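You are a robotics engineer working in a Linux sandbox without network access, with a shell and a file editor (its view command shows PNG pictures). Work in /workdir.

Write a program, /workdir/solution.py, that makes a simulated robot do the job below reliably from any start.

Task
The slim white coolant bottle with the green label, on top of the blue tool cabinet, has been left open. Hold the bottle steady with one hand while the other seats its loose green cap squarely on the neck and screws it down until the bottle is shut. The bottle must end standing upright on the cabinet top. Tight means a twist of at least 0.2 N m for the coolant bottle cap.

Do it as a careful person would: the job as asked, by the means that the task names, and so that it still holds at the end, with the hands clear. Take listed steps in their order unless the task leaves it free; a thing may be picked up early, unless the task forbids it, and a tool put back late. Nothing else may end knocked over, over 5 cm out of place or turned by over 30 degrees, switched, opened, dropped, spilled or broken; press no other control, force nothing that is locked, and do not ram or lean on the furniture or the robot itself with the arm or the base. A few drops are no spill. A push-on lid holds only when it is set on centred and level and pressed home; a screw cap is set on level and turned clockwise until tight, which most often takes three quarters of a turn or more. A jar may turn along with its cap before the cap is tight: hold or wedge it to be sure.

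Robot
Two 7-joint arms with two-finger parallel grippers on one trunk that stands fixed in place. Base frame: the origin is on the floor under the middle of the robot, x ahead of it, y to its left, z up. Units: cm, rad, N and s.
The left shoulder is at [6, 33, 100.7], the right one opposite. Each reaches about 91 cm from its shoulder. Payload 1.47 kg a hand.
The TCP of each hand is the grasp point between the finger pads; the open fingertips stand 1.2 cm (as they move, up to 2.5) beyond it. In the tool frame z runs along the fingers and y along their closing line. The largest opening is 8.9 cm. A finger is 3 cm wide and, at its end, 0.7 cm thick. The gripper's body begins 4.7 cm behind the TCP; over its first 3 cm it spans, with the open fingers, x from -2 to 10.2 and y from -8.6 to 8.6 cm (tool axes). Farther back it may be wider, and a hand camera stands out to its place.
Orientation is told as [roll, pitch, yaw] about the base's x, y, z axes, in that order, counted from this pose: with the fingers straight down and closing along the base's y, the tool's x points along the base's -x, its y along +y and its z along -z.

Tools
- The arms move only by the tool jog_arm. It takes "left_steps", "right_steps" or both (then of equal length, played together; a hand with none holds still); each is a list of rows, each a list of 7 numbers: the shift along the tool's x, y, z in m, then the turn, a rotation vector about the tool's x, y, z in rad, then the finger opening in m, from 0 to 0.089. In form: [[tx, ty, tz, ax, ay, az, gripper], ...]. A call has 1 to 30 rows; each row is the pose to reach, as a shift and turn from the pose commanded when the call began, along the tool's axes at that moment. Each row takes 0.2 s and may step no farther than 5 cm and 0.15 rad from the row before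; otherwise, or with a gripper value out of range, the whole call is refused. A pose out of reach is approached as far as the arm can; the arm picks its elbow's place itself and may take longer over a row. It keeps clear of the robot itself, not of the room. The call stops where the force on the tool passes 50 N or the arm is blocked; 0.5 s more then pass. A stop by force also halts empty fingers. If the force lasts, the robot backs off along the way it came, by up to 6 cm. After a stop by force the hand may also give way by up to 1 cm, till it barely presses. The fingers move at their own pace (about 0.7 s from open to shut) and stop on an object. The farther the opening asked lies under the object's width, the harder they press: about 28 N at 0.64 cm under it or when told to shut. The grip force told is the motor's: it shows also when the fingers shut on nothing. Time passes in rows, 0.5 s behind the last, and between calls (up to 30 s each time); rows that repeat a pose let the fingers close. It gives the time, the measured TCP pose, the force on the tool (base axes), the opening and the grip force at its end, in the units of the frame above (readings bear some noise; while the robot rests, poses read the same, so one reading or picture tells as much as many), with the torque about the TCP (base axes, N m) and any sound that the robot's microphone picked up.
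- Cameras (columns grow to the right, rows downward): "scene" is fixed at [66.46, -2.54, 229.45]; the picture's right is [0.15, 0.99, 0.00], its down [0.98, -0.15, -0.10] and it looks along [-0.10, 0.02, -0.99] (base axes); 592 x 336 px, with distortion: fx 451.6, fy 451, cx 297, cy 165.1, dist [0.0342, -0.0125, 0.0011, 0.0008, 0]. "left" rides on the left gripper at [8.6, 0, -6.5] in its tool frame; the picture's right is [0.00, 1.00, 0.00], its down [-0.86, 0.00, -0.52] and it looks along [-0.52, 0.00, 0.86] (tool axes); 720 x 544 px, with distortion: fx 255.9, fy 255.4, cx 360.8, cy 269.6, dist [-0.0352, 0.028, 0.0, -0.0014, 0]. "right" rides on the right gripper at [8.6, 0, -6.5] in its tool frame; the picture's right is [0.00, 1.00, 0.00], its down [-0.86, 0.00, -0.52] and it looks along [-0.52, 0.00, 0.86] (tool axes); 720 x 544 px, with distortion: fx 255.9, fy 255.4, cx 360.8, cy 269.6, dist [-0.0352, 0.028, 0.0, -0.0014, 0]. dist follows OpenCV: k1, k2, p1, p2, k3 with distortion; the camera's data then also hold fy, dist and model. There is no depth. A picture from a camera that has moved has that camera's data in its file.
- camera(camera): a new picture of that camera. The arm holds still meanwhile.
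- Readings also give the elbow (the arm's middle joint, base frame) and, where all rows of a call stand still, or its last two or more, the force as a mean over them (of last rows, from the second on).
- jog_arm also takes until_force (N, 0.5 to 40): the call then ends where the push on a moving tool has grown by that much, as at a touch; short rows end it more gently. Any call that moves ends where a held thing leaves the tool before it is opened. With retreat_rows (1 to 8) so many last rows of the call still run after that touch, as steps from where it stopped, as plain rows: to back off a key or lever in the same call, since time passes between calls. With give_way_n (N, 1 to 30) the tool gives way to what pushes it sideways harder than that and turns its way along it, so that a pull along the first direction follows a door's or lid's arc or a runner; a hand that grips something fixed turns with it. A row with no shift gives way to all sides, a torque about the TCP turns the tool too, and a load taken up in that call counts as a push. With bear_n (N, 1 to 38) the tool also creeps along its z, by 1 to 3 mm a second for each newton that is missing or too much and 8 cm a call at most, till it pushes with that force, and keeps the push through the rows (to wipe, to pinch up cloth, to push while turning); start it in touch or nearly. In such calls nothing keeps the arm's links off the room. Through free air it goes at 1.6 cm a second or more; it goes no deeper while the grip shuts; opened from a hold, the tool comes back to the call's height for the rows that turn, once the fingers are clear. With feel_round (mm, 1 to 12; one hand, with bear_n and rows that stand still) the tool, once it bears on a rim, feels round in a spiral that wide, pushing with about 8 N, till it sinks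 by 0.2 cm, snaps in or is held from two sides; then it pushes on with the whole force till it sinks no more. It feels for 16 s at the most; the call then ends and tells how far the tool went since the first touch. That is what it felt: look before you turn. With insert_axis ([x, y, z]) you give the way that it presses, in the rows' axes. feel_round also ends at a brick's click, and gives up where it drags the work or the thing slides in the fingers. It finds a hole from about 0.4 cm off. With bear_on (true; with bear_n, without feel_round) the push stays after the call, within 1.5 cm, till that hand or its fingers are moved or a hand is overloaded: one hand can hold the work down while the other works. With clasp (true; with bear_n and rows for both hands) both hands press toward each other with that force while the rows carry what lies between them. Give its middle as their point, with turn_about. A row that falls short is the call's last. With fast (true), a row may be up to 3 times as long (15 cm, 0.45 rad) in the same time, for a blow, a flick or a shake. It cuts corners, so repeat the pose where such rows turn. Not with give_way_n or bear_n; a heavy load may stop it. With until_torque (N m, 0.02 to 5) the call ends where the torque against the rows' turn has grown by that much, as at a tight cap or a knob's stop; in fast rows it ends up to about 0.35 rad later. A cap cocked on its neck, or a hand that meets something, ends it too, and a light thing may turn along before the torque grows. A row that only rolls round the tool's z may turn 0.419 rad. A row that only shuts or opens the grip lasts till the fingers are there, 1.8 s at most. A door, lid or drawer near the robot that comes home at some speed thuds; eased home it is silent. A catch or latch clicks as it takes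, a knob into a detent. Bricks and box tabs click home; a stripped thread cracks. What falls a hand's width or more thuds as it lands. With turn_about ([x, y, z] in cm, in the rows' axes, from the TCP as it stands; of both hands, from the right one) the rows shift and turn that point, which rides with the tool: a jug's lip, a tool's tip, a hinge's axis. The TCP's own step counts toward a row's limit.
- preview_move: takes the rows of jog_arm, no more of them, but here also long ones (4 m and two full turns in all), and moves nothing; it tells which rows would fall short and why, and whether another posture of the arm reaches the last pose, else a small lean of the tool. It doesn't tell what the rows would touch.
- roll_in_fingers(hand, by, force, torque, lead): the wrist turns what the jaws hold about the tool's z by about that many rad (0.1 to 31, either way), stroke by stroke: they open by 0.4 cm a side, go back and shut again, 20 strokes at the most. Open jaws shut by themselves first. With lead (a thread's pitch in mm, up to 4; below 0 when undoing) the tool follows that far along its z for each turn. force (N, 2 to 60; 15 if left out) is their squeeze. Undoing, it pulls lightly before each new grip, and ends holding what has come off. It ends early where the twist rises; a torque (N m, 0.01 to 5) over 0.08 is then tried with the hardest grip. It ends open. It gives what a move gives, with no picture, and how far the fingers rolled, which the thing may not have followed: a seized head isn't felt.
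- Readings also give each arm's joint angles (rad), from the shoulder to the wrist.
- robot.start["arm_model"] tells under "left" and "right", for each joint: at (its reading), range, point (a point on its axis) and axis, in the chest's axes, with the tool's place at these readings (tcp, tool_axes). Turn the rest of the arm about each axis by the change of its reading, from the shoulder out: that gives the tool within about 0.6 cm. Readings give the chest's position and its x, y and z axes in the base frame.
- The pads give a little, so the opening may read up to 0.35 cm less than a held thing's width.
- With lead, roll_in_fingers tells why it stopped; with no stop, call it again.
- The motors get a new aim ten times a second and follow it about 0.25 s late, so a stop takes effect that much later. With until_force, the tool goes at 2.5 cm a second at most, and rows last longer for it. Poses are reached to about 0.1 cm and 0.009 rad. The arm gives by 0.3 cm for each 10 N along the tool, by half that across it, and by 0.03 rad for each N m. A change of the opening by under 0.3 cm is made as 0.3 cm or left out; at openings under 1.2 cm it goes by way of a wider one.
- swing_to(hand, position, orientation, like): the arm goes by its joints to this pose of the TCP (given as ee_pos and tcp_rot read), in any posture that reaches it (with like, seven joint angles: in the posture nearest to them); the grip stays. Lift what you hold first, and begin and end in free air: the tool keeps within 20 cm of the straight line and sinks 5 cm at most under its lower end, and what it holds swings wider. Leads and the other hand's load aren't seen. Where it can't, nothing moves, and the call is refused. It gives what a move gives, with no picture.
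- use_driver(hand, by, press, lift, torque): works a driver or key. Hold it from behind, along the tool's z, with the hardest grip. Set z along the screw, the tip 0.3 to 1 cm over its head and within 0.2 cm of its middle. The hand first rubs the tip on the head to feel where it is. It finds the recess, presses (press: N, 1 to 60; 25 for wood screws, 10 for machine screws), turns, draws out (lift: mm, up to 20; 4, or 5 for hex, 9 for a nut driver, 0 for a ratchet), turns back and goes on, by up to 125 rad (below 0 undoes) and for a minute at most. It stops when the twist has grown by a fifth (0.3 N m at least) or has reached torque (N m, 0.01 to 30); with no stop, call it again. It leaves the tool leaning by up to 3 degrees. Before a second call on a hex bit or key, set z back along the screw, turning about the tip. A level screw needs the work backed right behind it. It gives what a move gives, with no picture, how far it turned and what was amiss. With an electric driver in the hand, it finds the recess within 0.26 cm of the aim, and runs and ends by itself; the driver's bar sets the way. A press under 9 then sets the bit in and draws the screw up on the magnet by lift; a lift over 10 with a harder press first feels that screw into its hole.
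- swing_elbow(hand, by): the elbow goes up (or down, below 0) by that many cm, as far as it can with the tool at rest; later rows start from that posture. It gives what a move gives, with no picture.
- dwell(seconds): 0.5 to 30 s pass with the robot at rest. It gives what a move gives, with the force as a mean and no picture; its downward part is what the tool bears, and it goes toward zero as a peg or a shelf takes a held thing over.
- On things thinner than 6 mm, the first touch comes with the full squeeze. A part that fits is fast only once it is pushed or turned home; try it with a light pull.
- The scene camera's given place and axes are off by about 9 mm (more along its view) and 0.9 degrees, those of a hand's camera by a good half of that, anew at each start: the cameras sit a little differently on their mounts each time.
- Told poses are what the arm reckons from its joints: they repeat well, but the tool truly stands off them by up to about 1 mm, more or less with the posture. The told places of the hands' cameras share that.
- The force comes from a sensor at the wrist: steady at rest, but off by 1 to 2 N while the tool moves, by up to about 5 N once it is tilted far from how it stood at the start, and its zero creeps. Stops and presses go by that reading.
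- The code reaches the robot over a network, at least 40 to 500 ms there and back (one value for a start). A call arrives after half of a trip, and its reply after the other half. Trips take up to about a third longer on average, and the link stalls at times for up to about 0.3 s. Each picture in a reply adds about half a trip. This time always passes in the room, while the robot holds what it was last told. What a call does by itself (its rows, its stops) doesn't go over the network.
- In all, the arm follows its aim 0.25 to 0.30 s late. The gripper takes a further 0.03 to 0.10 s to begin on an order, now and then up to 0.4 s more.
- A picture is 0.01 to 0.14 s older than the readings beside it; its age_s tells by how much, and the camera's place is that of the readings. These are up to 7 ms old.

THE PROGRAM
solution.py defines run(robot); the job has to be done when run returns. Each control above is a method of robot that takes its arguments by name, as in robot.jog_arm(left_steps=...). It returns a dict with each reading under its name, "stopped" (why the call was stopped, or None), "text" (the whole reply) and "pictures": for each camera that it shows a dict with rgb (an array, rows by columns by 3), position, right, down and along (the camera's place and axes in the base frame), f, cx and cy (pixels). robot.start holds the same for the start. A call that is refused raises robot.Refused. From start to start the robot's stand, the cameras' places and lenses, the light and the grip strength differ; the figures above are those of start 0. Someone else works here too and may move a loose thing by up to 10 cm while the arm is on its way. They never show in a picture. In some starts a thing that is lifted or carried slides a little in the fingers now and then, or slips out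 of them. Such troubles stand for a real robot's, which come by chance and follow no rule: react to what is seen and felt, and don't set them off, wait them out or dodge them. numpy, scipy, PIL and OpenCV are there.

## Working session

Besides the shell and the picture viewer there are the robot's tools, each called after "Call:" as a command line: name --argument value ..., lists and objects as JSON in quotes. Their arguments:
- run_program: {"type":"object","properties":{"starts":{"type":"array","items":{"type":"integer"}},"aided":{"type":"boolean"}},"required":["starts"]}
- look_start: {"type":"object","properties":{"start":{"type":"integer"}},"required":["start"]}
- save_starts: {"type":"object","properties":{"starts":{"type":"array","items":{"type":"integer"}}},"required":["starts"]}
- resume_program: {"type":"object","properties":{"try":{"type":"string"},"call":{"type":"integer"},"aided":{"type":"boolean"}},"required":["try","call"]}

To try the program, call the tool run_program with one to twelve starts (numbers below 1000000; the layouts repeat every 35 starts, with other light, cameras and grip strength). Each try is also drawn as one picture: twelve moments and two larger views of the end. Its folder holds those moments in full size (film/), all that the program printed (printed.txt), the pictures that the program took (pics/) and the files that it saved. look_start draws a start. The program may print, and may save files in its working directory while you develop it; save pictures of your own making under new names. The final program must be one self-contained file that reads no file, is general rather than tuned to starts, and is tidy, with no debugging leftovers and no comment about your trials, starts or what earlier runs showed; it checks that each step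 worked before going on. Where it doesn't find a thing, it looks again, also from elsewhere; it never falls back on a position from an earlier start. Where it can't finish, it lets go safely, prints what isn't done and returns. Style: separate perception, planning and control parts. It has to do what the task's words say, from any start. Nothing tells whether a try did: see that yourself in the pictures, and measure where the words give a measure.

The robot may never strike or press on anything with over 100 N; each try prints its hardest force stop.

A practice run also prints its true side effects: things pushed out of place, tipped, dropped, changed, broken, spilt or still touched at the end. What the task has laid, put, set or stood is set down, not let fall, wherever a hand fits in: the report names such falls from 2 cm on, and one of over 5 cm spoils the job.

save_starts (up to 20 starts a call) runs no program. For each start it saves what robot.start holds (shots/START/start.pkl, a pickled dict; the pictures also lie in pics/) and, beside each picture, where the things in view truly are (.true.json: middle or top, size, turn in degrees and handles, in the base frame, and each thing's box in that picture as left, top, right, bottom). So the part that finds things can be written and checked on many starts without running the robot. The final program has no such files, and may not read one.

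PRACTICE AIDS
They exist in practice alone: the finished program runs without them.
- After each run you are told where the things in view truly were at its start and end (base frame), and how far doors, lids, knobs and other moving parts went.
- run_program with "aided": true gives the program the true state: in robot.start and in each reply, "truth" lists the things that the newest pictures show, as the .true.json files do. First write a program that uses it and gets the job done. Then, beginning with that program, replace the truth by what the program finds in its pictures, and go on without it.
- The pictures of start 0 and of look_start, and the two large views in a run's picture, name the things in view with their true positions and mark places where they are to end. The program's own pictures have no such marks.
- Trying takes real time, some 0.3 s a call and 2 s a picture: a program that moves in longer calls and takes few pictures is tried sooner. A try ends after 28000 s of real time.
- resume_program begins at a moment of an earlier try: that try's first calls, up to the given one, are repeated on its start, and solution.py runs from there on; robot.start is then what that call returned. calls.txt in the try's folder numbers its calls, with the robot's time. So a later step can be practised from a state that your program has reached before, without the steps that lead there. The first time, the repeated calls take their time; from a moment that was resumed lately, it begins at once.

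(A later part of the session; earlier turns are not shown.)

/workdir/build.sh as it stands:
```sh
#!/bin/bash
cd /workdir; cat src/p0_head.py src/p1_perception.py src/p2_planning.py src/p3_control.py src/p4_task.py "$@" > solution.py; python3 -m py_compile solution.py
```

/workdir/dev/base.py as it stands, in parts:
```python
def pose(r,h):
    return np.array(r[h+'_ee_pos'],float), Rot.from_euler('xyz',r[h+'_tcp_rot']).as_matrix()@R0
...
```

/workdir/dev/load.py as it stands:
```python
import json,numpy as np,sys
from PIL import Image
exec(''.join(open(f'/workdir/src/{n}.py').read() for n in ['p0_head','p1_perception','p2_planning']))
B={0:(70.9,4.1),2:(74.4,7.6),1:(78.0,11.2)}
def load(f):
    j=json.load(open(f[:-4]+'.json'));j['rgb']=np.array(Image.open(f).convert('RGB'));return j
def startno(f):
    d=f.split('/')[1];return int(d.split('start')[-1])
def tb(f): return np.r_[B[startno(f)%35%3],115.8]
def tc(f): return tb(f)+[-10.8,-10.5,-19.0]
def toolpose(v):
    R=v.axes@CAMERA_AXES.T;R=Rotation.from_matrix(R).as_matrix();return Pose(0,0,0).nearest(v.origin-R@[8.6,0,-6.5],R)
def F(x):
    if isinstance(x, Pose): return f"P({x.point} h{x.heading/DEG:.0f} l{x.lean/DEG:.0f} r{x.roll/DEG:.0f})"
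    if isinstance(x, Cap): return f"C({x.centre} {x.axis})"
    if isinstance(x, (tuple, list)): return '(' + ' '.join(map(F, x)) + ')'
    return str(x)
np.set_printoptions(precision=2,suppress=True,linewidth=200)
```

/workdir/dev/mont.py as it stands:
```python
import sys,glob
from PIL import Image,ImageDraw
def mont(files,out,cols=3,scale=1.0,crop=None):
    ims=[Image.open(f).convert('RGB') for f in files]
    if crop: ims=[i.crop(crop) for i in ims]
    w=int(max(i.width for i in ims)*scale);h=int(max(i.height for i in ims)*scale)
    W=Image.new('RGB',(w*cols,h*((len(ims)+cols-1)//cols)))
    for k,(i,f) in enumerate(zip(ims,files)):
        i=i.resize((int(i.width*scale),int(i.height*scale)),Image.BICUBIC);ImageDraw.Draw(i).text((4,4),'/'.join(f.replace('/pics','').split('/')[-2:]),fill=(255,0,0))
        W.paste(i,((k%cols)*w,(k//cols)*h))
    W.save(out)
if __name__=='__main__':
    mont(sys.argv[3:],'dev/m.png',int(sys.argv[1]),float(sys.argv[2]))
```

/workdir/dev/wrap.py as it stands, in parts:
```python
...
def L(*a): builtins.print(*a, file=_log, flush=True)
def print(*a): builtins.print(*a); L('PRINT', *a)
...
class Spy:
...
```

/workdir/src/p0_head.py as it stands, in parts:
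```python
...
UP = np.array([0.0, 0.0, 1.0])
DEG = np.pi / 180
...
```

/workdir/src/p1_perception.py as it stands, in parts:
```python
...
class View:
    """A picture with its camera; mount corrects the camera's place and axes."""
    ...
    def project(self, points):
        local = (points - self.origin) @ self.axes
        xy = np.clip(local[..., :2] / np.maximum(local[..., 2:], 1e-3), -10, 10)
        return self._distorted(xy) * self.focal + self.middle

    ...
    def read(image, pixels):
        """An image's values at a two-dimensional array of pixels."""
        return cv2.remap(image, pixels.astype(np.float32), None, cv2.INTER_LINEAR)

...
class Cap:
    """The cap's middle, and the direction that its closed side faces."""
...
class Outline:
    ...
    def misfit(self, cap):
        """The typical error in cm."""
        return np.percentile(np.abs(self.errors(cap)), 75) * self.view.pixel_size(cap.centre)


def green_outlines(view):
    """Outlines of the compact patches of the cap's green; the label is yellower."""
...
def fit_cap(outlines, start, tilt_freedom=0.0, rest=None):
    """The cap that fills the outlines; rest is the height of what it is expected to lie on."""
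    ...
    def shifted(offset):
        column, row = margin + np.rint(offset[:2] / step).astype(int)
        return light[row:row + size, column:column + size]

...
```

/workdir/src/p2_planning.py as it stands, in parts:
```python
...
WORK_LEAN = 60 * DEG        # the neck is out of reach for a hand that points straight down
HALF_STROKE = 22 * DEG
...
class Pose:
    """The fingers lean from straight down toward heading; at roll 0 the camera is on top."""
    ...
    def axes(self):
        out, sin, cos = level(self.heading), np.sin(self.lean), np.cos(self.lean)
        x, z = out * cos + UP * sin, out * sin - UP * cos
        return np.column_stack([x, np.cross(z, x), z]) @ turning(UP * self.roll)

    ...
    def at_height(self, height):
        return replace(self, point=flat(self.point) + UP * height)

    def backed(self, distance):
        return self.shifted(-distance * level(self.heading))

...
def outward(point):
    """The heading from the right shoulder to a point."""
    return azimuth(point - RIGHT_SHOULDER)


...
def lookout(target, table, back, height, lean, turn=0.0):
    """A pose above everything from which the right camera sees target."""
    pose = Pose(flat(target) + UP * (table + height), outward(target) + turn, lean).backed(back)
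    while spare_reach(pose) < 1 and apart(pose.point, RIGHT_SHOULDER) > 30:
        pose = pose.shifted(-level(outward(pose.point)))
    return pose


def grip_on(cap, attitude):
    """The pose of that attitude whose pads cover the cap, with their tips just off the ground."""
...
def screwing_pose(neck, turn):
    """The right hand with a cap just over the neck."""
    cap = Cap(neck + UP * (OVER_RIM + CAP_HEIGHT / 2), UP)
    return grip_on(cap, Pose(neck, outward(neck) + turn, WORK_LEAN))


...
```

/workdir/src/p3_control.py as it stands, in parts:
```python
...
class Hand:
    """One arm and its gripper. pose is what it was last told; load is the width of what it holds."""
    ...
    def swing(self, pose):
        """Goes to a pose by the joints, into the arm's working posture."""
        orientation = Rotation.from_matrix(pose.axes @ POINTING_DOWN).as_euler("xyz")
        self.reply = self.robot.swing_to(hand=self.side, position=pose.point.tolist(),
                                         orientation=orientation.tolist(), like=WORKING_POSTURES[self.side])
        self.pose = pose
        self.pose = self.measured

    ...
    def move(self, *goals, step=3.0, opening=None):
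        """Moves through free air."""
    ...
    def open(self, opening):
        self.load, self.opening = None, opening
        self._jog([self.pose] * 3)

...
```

```bash
cd /workdir; sed -n 1,88p runs/016_start6/log.txt | cut -c1-190 | grep -v "pic right"
```

```text
  = find_flat_cap C([59.96 -6.71 96.29] [0. 0. 1.]) 0.0s
>survey 
   #1 [4] r n=0  [50.99, -11.15, 123.47] F [0.9, -0.9, 1.0] M [0.0, 0.15, 0.09] gap 8.89 q [0.7, -0.5, -0.2, 2.1, -0.2, 0.6, 0.1]   
  = face_evenness 1.04 0.0s
  = find_lying_cap C([61.16 -6.25 96.56] [0. 0. 1.]) 0.0s
  = find_neck [ 72.38   4.39 115.56] 0.1s
  = find_cap_near C([61.08 -6.29 96.88] [0. 0. 1.]) 0.0s
   #3 [7] r n=8  [60.34, -6.2, 104.61] F [0.4, -0.2, 1.9] M [-0.02, 0.29, -0.04] gap 5.19 q [0.0, 0.0, 0.5, 2.1, -1.5, 0.5, 1.8]   
  = find_cap_near C([60.52 -6.57 96.98] [0. 0. 1.]) 0.0s
   #5 [10] r n=9  [60.73, -6.94, 104.57] F [1.2, -0.6, 0.9] M [-0.07, 0.09, 0.11] gap 5.19 q [-0.7, 0.6, 1.1, 1.6, -2.8, -0.5, 2.0]   
  = find_cap_near C([60.61 -6.32 96.9 ] [0. 0. 1.]) 0.0s
  = fit_mount ([-0.14  0.12  0.35 -0.01 -0.    0.  ] [60.37 -6.38 96.63] 0.08) 0.0s
>survey 
   #7 [13] r n=8  [52.14, -10.56, 123.87] F [0.9, -1.0, 1.2] M [0.01, 0.18, 0.09] gap 8.89 q [-1.3, -0.1, 1.6, 1.3, -2.8, -1.0, 2.9]   
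  = find_cap_near None 0.0s
  = face_evenness 1.03 0.0s
  = find_lying_cap C([60.34 -6.42 96.58] [0. 0. 1.]) 0.0s
  = find_neck [ 71.09   3.77 115.63] 0.1s
  = survey C([60.34 -6.42 96.58] [0. 0. 1.]) 0.2s
  = survey C([60.34 -6.42 96.58] [0. 0. 1.]) 0.4s
  = plan_work_place [ 71.09   3.77 115.63] 0.0s
  = plan_carry P([59.82 -7.07 98.55] h51 l60 r0) 0.1s
>hold_bottle 
   #9 [16] r n=5  [60.66, -2.14, 121.82] F [0.6, -0.6, 1.6] M [-0.08, 0.2, 0.03] gap 8.89 q [-1.9, -0.4, 1.9, 1.2, -2.2, -0.8, 2.6]   
  = find_neck [ 71.12   3.97 115.63] 0.0s
   #11 [20] l n=0  [55.99, 15.93, 109.38] F [1.1, 0.4, -0.9] M [-0.04, -0.07, -0.18] gap 8.89 q [1.9, -1.3, -1.3, 2.6, 0.3, -0.7, -1.4]   
   #12 [21] l n=2  [56.01, 15.91, 104.28] F [1.0, 0.6, -1.0] M [-0.04, -0.09, -0.2] gap 8.89 q [1.9, -1.4, -1.4, 2.7, 0.1, -0.8, -1.5]   
  = find_cap_near None 0.0s
  = find_neck [ 71.12   3.97 115.63] 0.0s
   #14 [23] l n=3  [61.15, 11.92, 104.29] F [0.9, 0.3, -1.3] M [-0.08, -0.12, -0.14] gap 8.89 q [2.1, -1.4, -1.5, 2.5, 0.1, -0.8, -1.5]   
  = find_cap_near None 0.0s
  = find_neck [ 71.11   3.98 115.63] 0.0s
   #16 [25] l n=2  [65.47, 8.5, 104.35] F [1.0, 0.5, -0.7] M [-0.01, -0.05, -0.19] gap 8.89 q [2.3, -1.4, -1.5, 2.3, 0.1, -0.8, -1.5]   
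  = find_cap_near None 0.0s
  = find_neck [ 71.11   3.97 115.63] 0.0s
   #18 [29] l n=14 {'until_force': 4} [70.89, 4.15, 104.33] F [1.0, 0.4, -1.2] M [-0.05, -0.1, -0.17] gap 8.89 q [2.5, -1.4, -1.6, 2.0, 0.1, -0.7, -1.5]   
  = find_cap_near None 0.0s
  = find_neck [ 71.11   3.97 115.63] 0.0s
   #20 [31] l n=3  [70.85, 4.14, 104.33] F [0.9, 0.3, -1.1] M [-0.04, -0.1, -0.18] gap 7.1 q [2.5, -1.4, -1.6, 2.0, 0.1, -0.7, -1.5]   
  = find_cap_near None 0.0s
  = find_neck [ 71.14   3.98 115.63] 0.0s
  = plan_carry P([59.82 -7.07 98.55] h52 l60 r0) 0.1s
>take_cap  C([60.34 -6.42 96.58] [0. 0. 1.]) P([59.82 -7.07 98.55] h52 l60 r0)
   #22 [34] r n=6  [59.83, -7.1, 104.52] F [0.7, -0.8, 1.1] M [-0.08, 0.1, 0.07] gap 5.19 q [-2.4, -0.4, 2.3, 1.9, -1.5, -0.9, 1.2]   
  = find_cap_near C([60.36 -6.32 96.67] [0. 0. 1.]) 0.0s
  = face_evenness 1.00 0.0s
   #24 [35] r n=2  [59.89, -7.02, 99.67] F [0.8, -0.5, 1.2] M [-0.11, 0.12, 0.05] gap 5.19 q [-2.4, -0.4, 2.3, 2.0, -1.3, -0.9, 1.0]   
   #25 [38] r n=17 {'until_force': 4} [59.86, -7.01, 98.54] F [1.2, -0.6, 2.2] M [-0.01, 0.13, 0.1] gap 5.19 q [-2.4, -0.5, 2.4, 2.0, -1.3, -0.9, 1.0] stopped in row 12 (right hand): the for
   #26 [39] r n=1  [59.86, -6.99, 98.82] F [1.0, -0.8, 0.8] M [-0.05, 0.09, 0.08] gap 5.19 q [-2.4, -0.5, 2.4, 2.0, -1.3, -0.9, 1.0]   
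   #27 [41] r n=3  [59.87, -6.96, 98.85] F [1.1, -0.8, 1.1] M [-0.07, 0.11, 0.1] gap 3.71 q [-2.4, -0.5, 2.4, 2.0, -1.3, -0.9, 1.0]   
  = take_cap 0.24 0.1s
>bring_cap_over_neck 
   #28 [44] r n=13  [65.95, -1.88, 119.3] F [0.7, -0.7, 1.0] M [-0.07, 0.09, 0.05] gap 3.71 q [-2.7, -0.8, 2.2, 0.5, -1.7, -1.2, 2.3]   
   #29 [45] r n=1  [66.01, -1.82, 119.26] F [0.9, -0.8, 1.2] M [-0.09, 0.12, 0.08] gap 3.71 q [-2.7, -0.9, 2.2, 0.5, -1.7, -1.2, 2.3]   
PRINT Looking again: the right hand did not get where it was sent: out of reach.
  = open_spot [59.34 -8.42 96.07] 0.0s
>put_cap_down  P([58.85 -9.04 98.82] h51 l60 r0)
   #30 [48] r n=9  [58.82, -9.06, 104.85] F [1.4, -0.6, 1.1] M [-0.09, 0.16, 0.13] gap 3.71 q [-2.2, -0.4, 2.1, 1.9, -1.5, -1.0, 1.2]   
   #31 [50] r n=3  [58.89, -9.08, 100.04] F [1.2, -0.8, 0.9] M [-0.05, 0.11, 0.1] gap 3.71 q [-2.3, -0.5, 2.2, 2.0, -1.3, -1.0, 1.0]   
   #32 [52] r n=18 {'until_force': 3} [58.89, -9.05, 98.87] F [0.6, -0.8, 1.6] M [-0.04, 0.05, 0.06] gap 3.71 q [-2.3, -0.5, 2.2, 2.1, -1.3, -1.0, 1.0] stopped in row 11 (right hand): the fo
   #33 [54] r n=3  [58.89, -9.05, 98.87] F [0.7, -0.8, 0.9] M [-0.05, 0.07, 0.07] gap 5.85 q [-2.3, -0.5, 2.2, 2.1, -1.3, -1.0, 1.0]   
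   #34 [56] r n=4  [58.83, -9.04, 104.86] F [1.1, -0.6, 0.9] M [-0.07, 0.1, 0.09] gap 5.81 q [-2.2, -0.4, 2.1, 1.9, -1.5, -1.0, 1.2]   
>survey 
   #35 [58] r n=8  [49.74, -13.19, 124.08] F [0.7, -0.5, 1.0] M [-0.02, 0.14, 0.03] gap 8.89 q [-1.4, -0.5, 1.0, 1.5, -2.1, -1.2, 2.4]   
  = find_cap_near None 0.0s
  = face_evenness 1.06 0.0s
  = find_lying_cap C([59.53 -8.52 96.74] [0. 0. 1.]) 0.0s
  = survey C([59.53 -8.52 96.74] [0. 0. 1.]) 0.1s
  = plan_carry P([59.01 -9.17 98.71] h52 l60 r0) 0.1s
  = plan_carry P([59.01 -9.17 98.71] h52 l60 r0) 0.1s
>take_cap  C([59.53 -8.52 96.74] [0. 0. 1.]) P([59.01 -9.17 98.71] h52 l60 r0)
   #37 [62] r n=8  [59.0, -9.17, 104.66] F [0.7, -0.2, 1.1] M [-0.12, 0.09, 0.03] gap 5.19 q [-2.2, -0.5, 2.0, 1.9, -1.5, -1.1, 1.2]   
  = find_cap_near C([59.48 -8.48 96.91] [0. 0. 1.]) 0.0s
  = face_evenness 0.99 0.0s
   #39 [63] r n=2  [58.9, -9.22, 99.84] F [0.7, -0.6, 1.0] M [-0.09, 0.09, 0.05] gap 5.19 q [-2.2, -0.5, 2.1, 2.0, -1.3, -1.1, 1.1]   
```

```bash
cd /workdir; grep -n -A200 "^>move_bottle" runs/016_start7/log.txt | cut -d- -f2- | cut -c1-200
```

```text
52:>move_bottle  [ 76.35  10.01 115.72]
   #22 [34] l n=3  [77.74, 11.18, 105.15] F [-0.4, 0.6, -2.7] M [0.01, 0.11, -0.1] gap 7.03 q [2.4, -1.4, -1.6, 1.8, 0.2, -0.5, -1.5]   
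   #23 [36] l n=3  [76.12, 10.16, 105.13] F [-0.2, 0.8, -2.6] M [0.04, 0.13, -0.15] gap 7.03 q [2.4, -1.4, -1.6, 1.9, 0.2, -0.5, -1.5]   
   #24 [38] l n=15 {'until_force': 3} [76.06, 10.1, 104.44] F [-0.3, 0.9, 0.5] M [0.04, 0.11, -0.14] gap 7.03 q [2.4, -1.4, -1.6, 1.9, 0.1, -0.5, -1.5] stopped in row 10 (left hand): the force on the 
   #25 [40] l n=3  [76.05, 10.1, 104.44] F [-0.6, 0.9, 0.4] M [0.01, 0.08, -0.11] gap 8.01 q [2.4, -1.4, -1.6, 1.9, 0.1, -0.5, -1.5]   
   #26 [41] l n=1  [76.05, 10.1, 104.44] F [-0.4, 0.8, 0.3] M [-0.01, 0.07, -0.12] gap 8.01 q [2.4, -1.4, -1.6, 1.9, 0.1, -0.5, -1.5]   
   #27 [43] l n=3  [76.05, 10.11, 104.44] F [-0.3, 0.8, 0.4] M [0.01, 0.08, -0.13] gap 7.03 q [2.4, -1.4, -1.6, 1.9, 0.1, -0.5, -1.5]   
   #28 [44] r n=1  [66.1, 3.67, 121.94] F [-0.1, -0.2, -0.4] M [0.04, -0.05, 0.03] gap 8.89 q [-0.5, 0.4, 1.3, 1.6, -0.9, 0.4, 0.6]   
   #29 pic right ('bottle', [76.3, 10.1, 105.9], 135.0, 0) ('bottle cap', [67.2, 0.7, 96.8], 135.0, 0)
  = find_neck [ 76.42   9.99 115.72] 0.0s
  = plan_carry P([66.87  0.02 98.48] h53 l60 r0) 0.1s
>take_cap  C([67.37  0.7  96.51] [0. 0. 1.]) P([66.87  0.02 98.48] h53 l60 r0)
   #30 [46] r n=6  [66.73, 0.02, 104.46] F [-0.1, -0.5, -0.4] M [0.09, -0.05, 0.03] gap 5.21 q [-0.7, 0.9, 1.3, 1.8, -1.0, 0.2, 0.1]   
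   #31 pic right ('bottle', [76.3, 10.1, 105.9], 135.0, 0) ('bottle cap', [67.2, 0.7, 96.8], 135.0, 0)
  = find_cap_near C([67.23  0.63 96.73] [0. 0. 1.]) 0.0s
  = face_evenness 1.01 0.0s
   #32 [48] r n=2  [66.57, -0.03, 99.7] F [-0.1, -0.2, -0.8] M [0.08, -0.06, 0.02] gap 5.21 q [-0.6, 0.9, 1.2, 1.9, -1.1, 0.0, 0.1]   
   #33 [52] r n=17 {'until_force': 4} [66.63, -0.0, 98.38] F [0.1, -0.4, 0.1] M [0.08, -0.07, 0.04] gap 5.21 q [-0.6, 0.9, 1.1, 1.9, -1.1, -0.0, 0.2] stopped in row 13 (right hand): the force on the t
   #34 [53] r n=1  [66.58, 0.08, 98.72] F [-0.1, -0.4, -0.7] M [0.11, -0.06, 0.02] gap 5.21 q [-0.6, 0.9, 1.1, 1.9, -1.1, -0.0, 0.2]   
   #35 [55] r n=3  [66.59, 0.07, 98.75] F [-0.2, -0.4, -0.7] M [0.1, -0.06, 0.02] gap 3.67 q [-0.6, 0.9, 1.1, 1.9, -1.1, 0.0, 0.2]   
  = take_cap 0.03 0.1s
>bring_cap_over_neck 
   #36 [58] r n=13  [72.71, 4.91, 119.37] F [0.4, -1.0, -0.9] M [0.16, -0.05, 0.11] gap 3.67 q [-0.3, 0.9, 1.4, 1.2, -0.8, 0.6, -0.1]   
   #37 pic right ('bottle', [76.3, 10.1, 105.9], 135.0, 0) ('bottle cap', [73.2, 5.7, 117.4], 135.0, 0)
  = find_cap_near C([ 73.33   5.63 117.08] [0. 0. 1.]) 0.0s
  = find_neck [ 76.41   9.98 115.75] 0.0s
   #38 [61] r n=4  [75.81, 9.3, 119.56] F [-0.3, -0.6, -0.6] M [0.09, -0.06, 0.02] gap 3.67 q [-0.0, 1.0, 1.3, 0.8, -0.8, 0.7, -0.2]   
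>seat_cap 
   #39 [66] r n=25 {'until_force': 4} [75.77, 9.31, 117.58] F [0.3, -0.3, 0.4] M [0.1, -0.06, 0.03] gap 3.67 q [-0.1, 1.0, 1.3, 0.9, -0.8, 0.7, -0.2] stopped in row 25 (right hand): the force on the t
>cap_depth 
  = cap_depth 1.26 0.0s
>cap_depth 
  = cap_depth 1.26 0.0s
>screw_down 
   #40 [69] r n=7 {'until_torque': 0.25} [75.5, 9.87, 117.58] F [0.5, -1.7, -0.6] M [0.2, 0.03, 0.16] gap 3.67 q [0.3, 0.8, 0.6, 0.9, -1.2, 0.8, 1.0]   
   #41 [70] r n=3  [75.44, 9.97, 117.55] F [-0.2, -0.6, -0.4] M [0.06, -0.07, 0.08] gap 5.21 q [0.3, 0.8, 0.6, 0.9, -1.2, 0.8, 1.0]   
   #42 [73] r n=7  [75.75, 9.23, 117.51] F [-0.3, -0.4, -0.4] M [0.08, -0.06, 0.01] gap 5.21 q [-0.1, 1.0, 1.3, 0.9, -0.8, 0.6, -0.2]   
   #43 [74] r n=3  [75.77, 9.2, 117.56] F [-0.1, -0.4, -0.5] M [0.07, -0.09, 0.01] gap 3.74 q [-0.1, 1.0, 1.3, 0.9, -0.8, 0.7, -0.2]   
   #44 [76] r n=7 {'until_torque': 0.25} [75.42, 9.84, 117.52] F [-0.8, -1.8, 0.8] M [0.1, 0.11, 0.06] gap 3.74 q [0.3, 0.8, 0.6, 0.9, -1.2, 0.8, 1.0]   
   #45 [78] r n=3  [75.46, 9.93, 117.51] F [-0.1, -0.5, -0.5] M [0.04, -0.07, 0.07] gap 5.14 q [0.3, 0.8, 0.6, 0.9, -1.2, 0.8, 1.0]   
   #46 [80] r n=7  [75.75, 9.22, 117.43] F [-0.3, -0.8, -0.7] M [0.12, -0.08, 0.02] gap 5.14 q [-0.1, 1.0, 1.3, 0.9, -0.7, 0.6, -0.2]   
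   #47 [82] r n=3  [75.74, 9.23, 117.46] F [-0.1, -1.0, -0.4] M [0.07, -0.08, 0.04] gap 3.71 q [-0.1, 1.0, 1.3, 0.9, -0.7, 0.6, -0.2]   
   #48 [84] r n=7 {'until_torque': 0.25} [75.43, 9.81, 117.45] F [-1.2, -2.1, -0.5] M [0.04, 0.06, 0.1] gap 3.71 q [0.3, 0.8, 0.6, 0.9, -1.2, 0.8, 1.0]   
   #49 [86] r n=3  [75.42, 9.92, 117.4] F [0.0, -0.5, -0.5] M [0.05, -0.06, 0.08] gap 5.25 q [0.3, 0.8, 0.6, 0.9, -1.2, 0.8, 1.0]   
   #50 [88] r n=7  [75.74, 9.3, 117.42] F [-0.2, -0.7, -0.8] M [0.13, -0.07, 0.04] gap 5.25 q [-0.1, 1.0, 1.2, 0.9, -0.7, 0.6, -0.2]   
   #51 [90] r n=3  [75.77, 9.26, 117.44] F [0.0, -0.6, -0.8] M [0.11, -0.08, 0.01] gap 3.71 q [-0.1, 1.0, 1.2, 0.9, -0.7, 0.6, -0.2]   
   #52 [92] r n=7 {'until_torque': 0.25} [75.45, 9.84, 117.42] F [-0.8, -1.8, -0.6] M [0.06, 0.14, 0.06] gap 3.71 q [0.3, 0.8, 0.6, 0.9, -1.2, 0.8, 1.0]   
   #53 [94] r n=3  [75.4, 9.88, 117.36] F [-0.2, -0.3, -0.5] M [0.02, -0.07, 0.04] gap 5.21 q [0.3, 0.8, 0.6, 0.9, -1.2, 0.8, 1.0]   
   #54 [96] r n=7  [75.74, 9.27, 117.4] F [-0.1, -0.5, -0.7] M [0.11, -0.07, 0.03] gap 5.21 q [-0.1, 1.0, 1.2, 0.9, -0.7, 0.6, -0.2]   
   #55 [98] r n=3  [75.74, 9.26, 117.41] F [0.3, -0.7, -0.6] M [0.11, -0.06, 0.05] gap 3.71 q [-0.1, 1.0, 1.2, 0.9, -0.7, 0.6, -0.2]   
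   #56 [100] r n=7 {'until_torque': 0.25} [75.42, 9.84, 117.37] F [-0.3, -1.6, 1.6] M [0.05, 0.08, 0.05] gap 3.71 q [0.4, 0.8, 0.6, 0.9, -1.2, 0.8, 1.0]   
   #57 [102] r n=3  [75.48, 9.95, 117.24] F [-0.2, -0.5, -0.6] M [0.06, -0.08, 0.07] gap 5.25 q [0.4, 0.8, 0.6, 0.9, -1.2, 0.8, 1.0]   
   #58 [104] r n=7  [75.74, 9.28, 117.36] F [-0.4, 0.0, -1.0] M [0.09, -0.1, -0.02] gap 5.25 q [-0.1, 1.0, 1.2, 0.9, -0.7, 0.6, -0.2]   
   #59 [105] r n=3  [75.78, 9.25, 117.35] F [0.1, -0.5, -0.5] M [0.09, -0.07, -0.02] gap 3.74 q [-0.1, 1.0, 1.2, 0.9, -0.7, 0.6, -0.2]   
   #60 [108] r n=7 {'until_torque': 0.25} [75.41, 9.89, 117.31] F [-0.8, -0.3, -0.3] M [0.01, -0.07, -0.17] gap 3.74 q [0.3, 0.7, 0.5, 0.9, -1.1, 0.7, 0.9] stopped in row 7 (right hand): the torque gr
>tighten  [ 76.39  10.04 115.3 ] -0.02 0.06
   #61 [109] r n=1  [75.41, 9.87, 117.31] F [-0.6, -1.2, -0.4] M [0.02, -0.05, 0.34] gap 3.74 q [0.4, 0.7, 0.5, 0.9, -1.1, 0.8, 0.9]   
   #62 [110] r n=1  [75.41, 9.94, 117.31] F [-0.1, -1.4, -0.4] M [-0.04, -0.05, 0.37] gap 3.74 q [0.4, 0.8, 0.5, 0.9, -1.1, 0.8, 1.0]   
   #63 [111] r n=1  [75.41, 9.99, 117.34] F [-0.7, -1.6, -0.5] M [0.05, -0.03, 0.47] gap 3.74 q [0.4, 0.8, 0.5, 0.8, -1.2, 0.8, 1.0]   
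   #64 [112] r n=3  [75.34, 9.94, 117.32] F [-0.1, -0.6, -0.6] M [0.05, -0.07, 0.08] gap 5.11 q [0.4, 0.8, 0.5, 0.8, -1.2, 0.8, 1.0]   
  = tighten 0.40 0.0s
  = screw_down (0.75 0.40) 0.1s
   #65 [114] r n=3  [75.34, 9.95, 117.32] F [-0.1, -0.6, -0.5] M [0.05, -0.06, 0.08] gap 5.84 q [0.4, 0.8, 0.5, 0.8, -1.2, 0.8, 1.0]   
   #66 [116] r n=3  [73.41, 9.79, 120.23] F [-0.1, -0.4, -0.7] M [0.04, -0.08, 0.07] gap 5.84 q [0.4, 0.7, 0.5, 0.9, -1.1, 0.9, 1.0]   
>check_result 
   #67 [117] r n=4  [66.19, 3.6, 121.87] F [-0.2, -0.6, -1.0] M [0.11, -0.12, 0.05] gap 8.89 q [-0.3, 0.3, 0.9, 1.6, -0.6, 0.3, 0.4]   
   #68 [119] l n=3  [76.03, 10.13, 104.44] F [-0.2, 0.7, -0.1] M [-0.03, 0.04, -0.12] gap 8.86 q [2.4, -1.4, -1.6, 1.9, 0.1, -0.5, -1.5]   
   #69 [122] l n=13  [60.94, 21.5, 104.29] F [-0.4, 1.0, 0.3] M [-0.01, 0.08, -0.14] gap 8.86 q [1.8, -1.4, -1.5, 2.6, 0.1, -0.6, -1.5]   
   #70 pic right ('bottle', [76.3, 10.0, 105.9], 133.0, 0) ('bottle cap', [76.3, 10.0, 115.4], -132.0, 0)
  = find_cap_near C([ 76.05   9.74 115.57] [0. 0. 1.]) 0.0s
PRINT The bottle is shut: 0.75 turns, twist 0.40 N m.
   #71 pic left ('bottle', [76.3, 10.0, 105.9], 133.0, 0) ('bottle cap', [76.3, 10.0, 115.4], -132.0, 0)
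```

```bash
cd /workdir; cat > dev/x1.py <<'E'
def rows_for(h,poses):
    return [[*(h.pose.axes.T@(p.point-h.pose.point)/100).tolist(),*Rotation.from_matrix(h.pose.axes.T@p.axes).as_rotvec().tolist(),0.05] for p in poses]
def run(robot):
    spy=Spy(robot);h=Hand(spy,'right')
    neck=np.array([70.9,4.1,115.8]);cap=Cap(np.array([60.1,-6.4,96.8]),UP)
    top=lookout(neck,96,12,26,WORK_LEAN)
    for turn in (0,22,45,-25):
        h.swing(top);h.opening=5.2
        g=grip_on(cap,Pose(cap.centre,outward(cap.centre)+turn*DEG,WORK_LEAN)).shifted(UP*1)
        over=screwing_pose(neck,HALF_STROKE).shifted(UP*2)
        path=[g.shifted(6*UP),g,g.at_height(over.point[2]),over.backed(5.5),over,screwing_pose(neck,-HALF_STROKE).shifted(UP*2)]
        r=robot.preview_move(right_steps=rows_for(h,path));L('turn',turn,{k:v for k,v in r.items() if k!='arm_model'})
        try:
            for p in path:h.move(p)
        except Trouble as e:L(e)
        h.move(h.pose.backed(10).shifted(3*UP))
E
./build.sh dev/wrap.py dev/x1.py
```

```text
(no output)
```

Call:
run_program --starts '[6]' --aided true

```text
start 6: the program ran to its end; ended at 65 s after 36 calls; force stops 0; side effects: none; picture: runs/017_start6/film.png
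truly, at the start (base frame, cm): coolant bottle middle [70.9, 4.1, 105.9], turned 135.0 degrees; coolant bottle cap middle [60.1, -6.4, 96.8], turned 135.0 degrees
truly, at the end (base frame, cm): coolant bottle middle [70.9, 4.1, 105.9], turned 135.0 degrees; coolant bottle cap middle [60.1, -6.4, 96.8], turned 135.0 degrees; measuring jug middle [79.9, 7.8, 103.2], turned -125.0 degrees; folded cleaning cloth middle [76.7, -17.3, 97.0], turned 135.0 degrees; top tool cabinet drawer middle [78.0, 6.9, 86.3], slid to 0.0 (shut 0.0, open 37.5); lid middle [102.5, 7.8, 122.0], turned -155.0 degrees
truly, parts that move: top tool cabinet drawer slides from 0 (shut) to 375 (open) mm: 0 at the start, 0 to 0 on the way, 0 at the end; second tool cabinet drawer slides from 0 (shut) to 375 (open) mm: 0 at the start, 0 to 0 on the way, 0 at the end; third tool cabinet drawer slides from 0 (shut) to 375 (open) mm: 0 at the start, 0 to 0 on the way, 0 at the end
```

```bash
cd /workdir; sed -E 's/F \[.*gap [0-9.]+//' runs/017_start6/log.txt | cut -c1-700
```

```text
   #1 [4] r n=0  [60.48, -1.83, 121.93]  q [0.4, -0.1, 0.1, 2.0, 0.0, 0.2, -0.0]   
turn 0 {'stopped': None, 'text': 'every row is in reach', 'every row is in reach': '', 'truth': [{'name': 'coolant bottle', 'centre': [70.9, 4.1, 105.9], 'size': [7.2, 7.2, 19.8], 'yaw': 135.0, 'tilt': 0, 'foot_top_z': [96.0, 115.8]}, {'name': 'coolant bottle cap', 'centre': [60.1, -6.4, 96.8], 'size': [3.8, 3.8, 1.6], 'yaw': 135.0, 'tilt': 0, 'foot_top_z': [96.0, 97.6]}, {'name': 'measuring jug', 'centre': [79.9, 7.8, 103.2], 'size': [17.3, 12.0, 14.5], 'yaw': -125.0, 'tilt': 0, 'foot_top_z': [96.0, 110.5], 'handles': [[75.3, 1.2, 104.0]]}, {'name': 'folded cleaning cloth', 'centre': [76.7, -17.3, 97.0], 'size': [16.1, 16.8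, 2.0], 'yaw': 135.0, 'tilt': 0, 'foot_top_z': [95.9, 98.1]}, {'name
   #2 [6] r n=6  [59.39, -6.81, 105.82]  q [0.4, -0.0, -0.0, 2.4, -0.0, -0.3, 0.0]   
   #3 [7] r n=2  [59.41, -6.8, 99.88]  q [0.4, 0.1, 0.0, 2.4, -0.0, -0.4, 0.0]   
   #4 [10] r n=8  [59.29, -6.8, 121.48]  q [0.5, -0.2, -0.1, 2.1, -0.0, 0.2, 0.0]   
   #5 [12] r n=4  [67.02, -0.89, 121.42]  q [0.7, 0.2, -0.3, 1.6, 0.9, 0.6, -1.1]   
   #6 [13] r n=2  [70.44, 3.35, 121.49]  q [0.7, 0.4, -0.3, 1.3, 0.9, 0.6, -1.0]   
   #7 [15] r n=7  [70.11, 3.94, 121.59]  q [1.4, 0.6, -1.1, 1.4, 0.2, 0.5, 0.4]   
   #8 [17] r n=4  [60.25, 2.5, 124.45]  q [2.1, 0.4, -1.6, 1.7, -0.1, 0.5, 0.5]   
   #9 [20] r n=0  [60.43, -1.86, 121.95]  q [0.5, -0.1, -0.0, 2.0, 0.0, 0.2, -0.0]   
turn 22 {'stopped': None, 'text': 'every row is in reach', 'every row is in reach': '', 'truth': [{'name': 'coolant bottle', 'centre': [70.9, 4.1, 105.9], 'size': [7.2, 7.2, 19.8], 'yaw': 135.0, 'tilt': 0, 'foot_top_z': [96.0, 115.8]}, {'name': 'coolant bottle cap', 'centre': [60.1, -6.4, 96.8], 'size': [3.8, 3.8, 1.6], 'yaw': 135.0, 'tilt': 0, 'foot_top_z': [96.0, 97.6]}, {'name': 'measuring jug', 'centre': [79.9, 7.8, 103.2], 'size': [17.3, 12.0, 14.5], 'yaw': -125.0, 'tilt': 0, 'foot_top_z': [96.0, 110.5], 'handles': [[75.3, 1.2, 104.0]]}, {'name': 'folded cleaning cloth', 'centre': [76.7, -17.3, 97.0], 'size': [16.1, 16.8, 2.0], 'yaw': 135.0, 'tilt': 0, 'foot_top_z': [95.9, 98.1]}, {'nam
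   #10 [22] r n=6  [59.56, -6.94, 105.82]  q [0.8, -0.0, -0.4, 2.2, 1.5, 0.3, -1.7]   
   #11 [23] r n=2  [59.62, -7.01, 99.8]  q [0.8, 0.1, -0.4, 2.2, 1.8, 0.4, -2.0]   
   #12 [26] r n=8  [59.59, -7.01, 121.36]  q [0.7, -0.2, -0.3, 2.0, 0.8, 0.5, -1.0]   
   #13 [27] r n=4  [67.07, -0.87, 121.44]  q [0.7, 0.2, -0.3, 1.6, 0.9, 0.6, -1.1]   
   #14 [29] r n=2  [70.48, 3.42, 121.37]  q [0.7, 0.4, -0.3, 1.3, 0.9, 0.6, -1.0]   
   #15 [31] r n=7  [70.1, 3.88, 121.51]  q [1.4, 0.6, -1.1, 1.4, 0.2, 0.5, 0.4]   
   #16 [33] r n=4  [60.33, 2.52, 124.47]  q [2.1, 0.4, -1.6, 1.7, -0.0, 0.5, 0.5]   
   #17 [36] r n=0  [60.55, -1.85, 121.96]  q [0.5, -0.1, 0.0, 2.0, 0.0, 0.2, 0.0]   
turn 45 {'stopped': None, 'text': 'every row is in reach', 'every row is in reach': '', 'truth': [{'name': 'coolant bottle', 'centre': [70.9, 4.1, 105.9], 'size': [7.2, 7.2, 19.8], 'yaw': 135.0, 'tilt': 0, 'foot_top_z': [96.0, 115.8]}, {'name': 'coolant bottle cap', 'centre': [60.1, -6.4, 96.8], 'size': [3.8, 3.8, 1.6], 'yaw': 135.0, 'tilt': 0, 'foot_top_z': [96.0, 97.6]}, {'name': 'measuring jug', 'centre': [79.9, 7.8, 103.2], 'size': [17.3, 12.0, 14.5], 'yaw': -125.0, 'tilt': 0, 'foot_top_z': [96.0, 110.5], 'handles': [[75.3, 1.2, 104.0]]}, {'name': 'folded cleaning cloth', 'centre': [76.7, -17.3, 97.0], 'size': [16.1, 16.8, 2.0], 'yaw': 135.0, 'tilt': 0, 'foot_top_z': [95.9, 98.1]}, {'nam
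   #18 [38] r n=7  [59.8, -7.26, 105.85]  q [0.6, 0.1, -0.4, 2.0, 1.3, 0.9, -1.8]   
   #19 [39] r n=2  [59.79, -7.3, 99.82]  q [0.6, 0.2, -0.4, 2.0, 1.4, 0.9, -2.0]   
   #20 [42] r n=8  [59.77, -7.2, 121.41]  q [0.6, 0.0, -0.4, 1.7, 1.0, 1.1, -1.4]   
   #21 [44] r n=4  [66.89, -0.91, 121.42]  q [0.7, 0.2, -0.3, 1.6, 0.9, 0.6, -1.1]   
   #22 [45] r n=2  [70.29, 3.45, 121.41]  q [0.7, 0.4, -0.4, 1.3, 0.9, 0.7, -1.0]   
   #23 [47] r n=7  [69.97, 4.0, 121.43]  q [1.4, 0.6, -1.1, 1.4, 0.2, 0.5, 0.4]   
   #24 [49] r n=4  [60.11, 2.63, 124.34]  q [2.1, 0.5, -1.7, 1.7, 0.0, 0.5, 0.5]   
   #25 [52] r n=0  [60.48, -1.81, 122.05]  q [0.5, -0.1, -0.0, 2.0, 0.0, 0.2, -0.0]   
turn -25 {'stopped': None, 'text': 'every row is in reach', 'every row is in reach': '', 'truth': [{'name': 'coolant bottle', 'centre': [70.9, 4.1, 105.9], 'size': [7.2, 7.2, 19.8], 'yaw': 135.0, 'tilt': 0, 'foot_top_z': [96.0, 115.8]}, {'name': 'coolant bottle cap', 'centre': [60.1, -6.4, 96.8], 'size': [3.8, 3.8, 1.6], 'yaw': 135.0, 'tilt': 0, 'foot_top_z': [96.0, 97.6]}, {'name': 'measuring jug', 'centre': [79.9, 7.8, 103.2], 'size': [17.3, 12.0, 14.5], 'yaw': -125.0, 'tilt': 0, 'foot_top_z': [96.0, 110.5], 'handles': [[75.3, 1.2, 104.0]]}, {'name': 'folded cleaning cloth', 'centre': [76.7, -17.3, 97.0], 'size': [16.1, 16.8, 2.0], 'yaw': 135.0, 'tilt': 0, 'foot_top_z': [95.9, 98.1]}, {'na
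   #26 [54] r n=6  [59.25, -6.46, 105.75]  q [0.2, -0.0, 0.3, 2.1, -1.5, 0.4, 1.8]   
   #27 [55] r n=2  [59.29, -6.38, 99.73]  q [0.2, 0.1, 0.3, 2.2, -1.8, 0.5, 2.0]   
   #28 [58] r n=8  [59.21, -6.42, 121.3]  q [0.2, -0.2, 0.3, 1.9, -0.9, 0.6, 1.1]   
   #29 [60] r n=8  [66.96, -0.9, 121.32]  q [0.4, 0.2, 0.1, 1.6, 0.9, 0.6, -1.0]   
   #30 [61] r n=2  [70.41, 3.37, 121.46]  q [0.4, 0.3, 0.1, 1.4, 0.7, 0.6, -0.9]   
   #31 [64] r n=7  [70.11, 3.95, 121.4]  q [1.2, 0.4, -0.8, 1.4, -0.3, 0.5, 0.7]   
   #32 [65] r n=4  [60.23, 2.59, 124.33]  q [1.6, 0.1, -0.9, 1.7, -0.8, 0.6, 1.0]   
```

```bash
cd /workdir; python3 dev/mont.py 3 0.72 runs/016_start7/pics/0{08,17,19,31,37,71}_*.png
```

```text
Traceback (most recent call last):
  File "/workdir/dev/mont.py", line 13, in <module>
    mont(sys.argv[3:],'dev/m.png',int(sys.argv[1]),float(sys.argv[2]))
    ~~~~^^^^^^^^^^^^^^^^^^^^^^^^^^^^^^^^^^^^^^^^^^^^^^^^^^^^^^^^^^^^^^
  File "/workdir/dev/mont.py", line 4, in mont
    ims=[Image.open(f).convert('RGB') for f in files]
         ~~~~~~~~~~^^^
FileNotFoundError: [Errno 2] No such file or directory: 'runs/016_start7/pics/008_*.png'
```

View /workdir/dev/m.png

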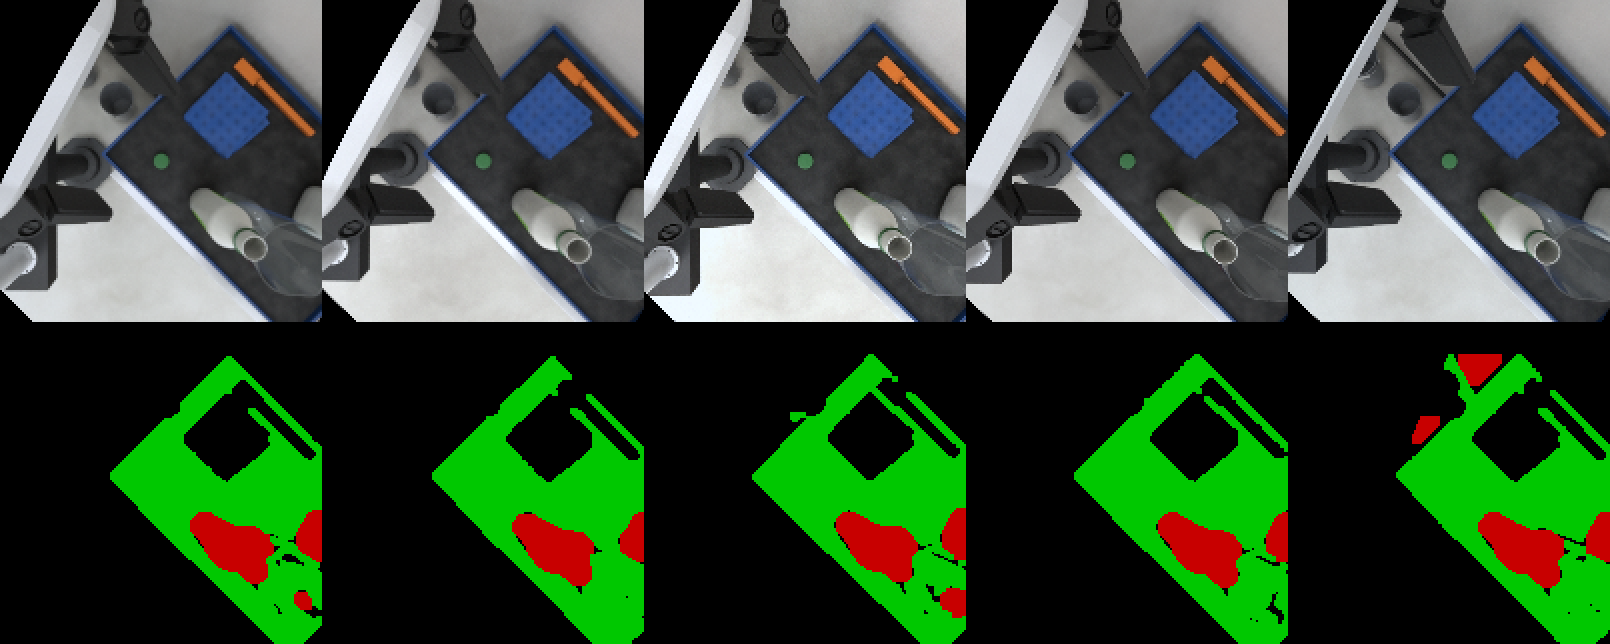

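```bash
cd /workdir; ls runs/016_start7/pics/*.png | xargs -n1 basename | tr '\n' ' '; F=($(ls runs/016_start7/pics/*.png)); N=${#F[@]}; python3 dev/mont.py 3 0.62 ${F[6]} ${F[$((N-6))]} ${F[$((N-4))]} ${F[$((N-3))]} ${F[$((N-2))]} ${F[$((N-1))]}
```

```text
000_left.png 000_right.png 000_scene.png 002_right.png 005_right.png 007_right.png 010_right.png 012_right.png 016_right.png 018_right.png 020_right.png 023_right.png 026_right.png 036_right.png 038_right.png 046_right.png 089_right.png 090_left.png 
```

View /workdir/dev/m.png

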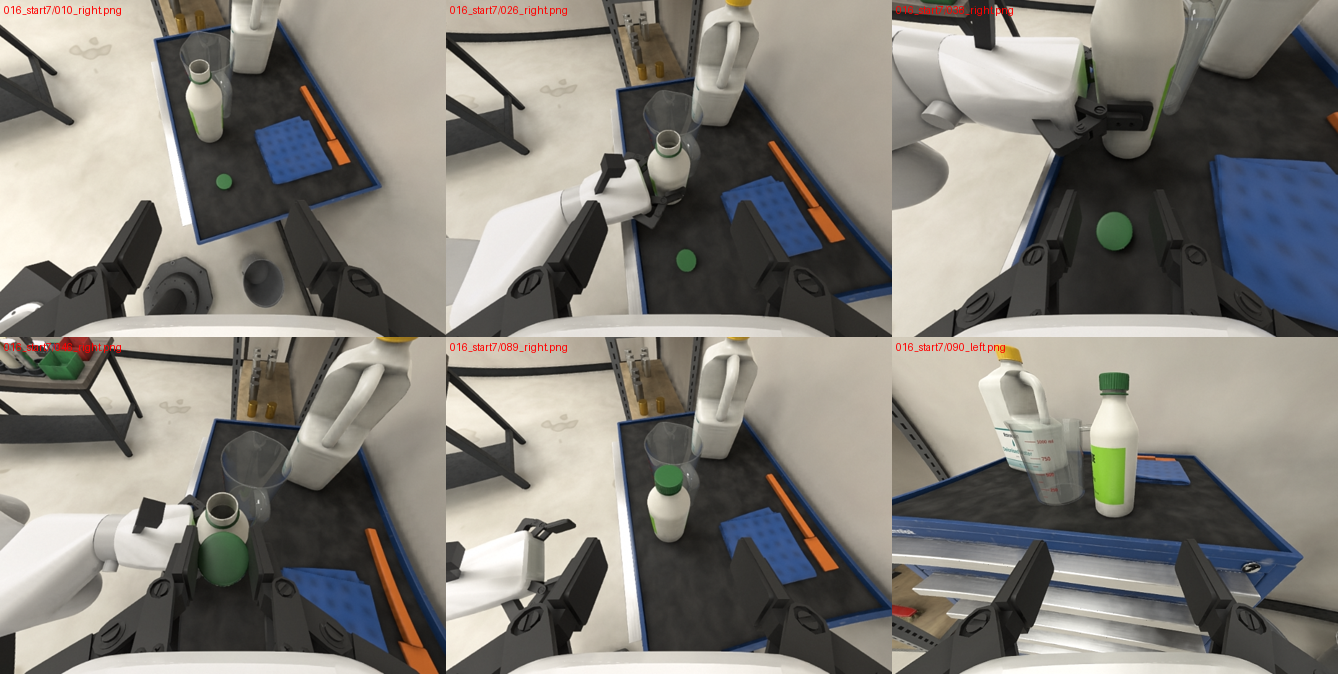

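```bash
cd /workdir; cat > dev/t5.py <<'E'
exec(open('dev/load.py').read())
out=[]
for f in sys.argv[1:]:
    v=View(load(f))
    for o in green_outlines(v):
        c=fit_cap([o],Cap(o.guess,UP));c2=fit_cap([o],c,0.3)
        print(f,F(c),round(o.misfit(c),2),F(c2),round(o.misfit(c2),2))
        x,y=v.project(c.centre);M=np.array([[.25,0,x-50],[0,.25,y-40]])
        out.append(np.clip(cv2.warpAffine(v.rgb,M,(400,400),flags=cv2.INTER_CUBIC|cv2.WARP_INVERSE_MAP),0,255).astype(np.uint8))
Image.fromarray(np.hstack(out)).save('dev/m.png')
E
python3 dev/t5.py runs/016_start7/pics/090_left.png runs/016_start7/pics/089_right.png runs/016_start7/pics/046_right.png
```

```text
runs/016_start7/pics/090_left.png C([ 77.51   9.28 115.54] [0. 0. 1.]) 0.02 C([ 77.46   9.31 115.54] [-0.02  0.01  1.  ]) 0.02
runs/016_start7/pics/089_right.png C([ 76.09   9.85 115.87] [0. 0. 1.]) 0.06 C([ 76.12   9.87 115.75] [-0.19 -0.12  0.97]) 0.02
runs/016_start7/pics/046_right.png C([ 73.31   5.72 117.29] [0. 0. 1.]) 0.02 C([ 73.32   5.72 117.28] [-0.01  0.02  1.  ]) 0.02
runs/016_start7/pics/046_right.png C([ 70.93  33.86 121.39] [0. 0. 1.]) 0.24 C([ 70.94  34.45 121.11] [-0.24  0.35  0.9 ]) 0.19
```

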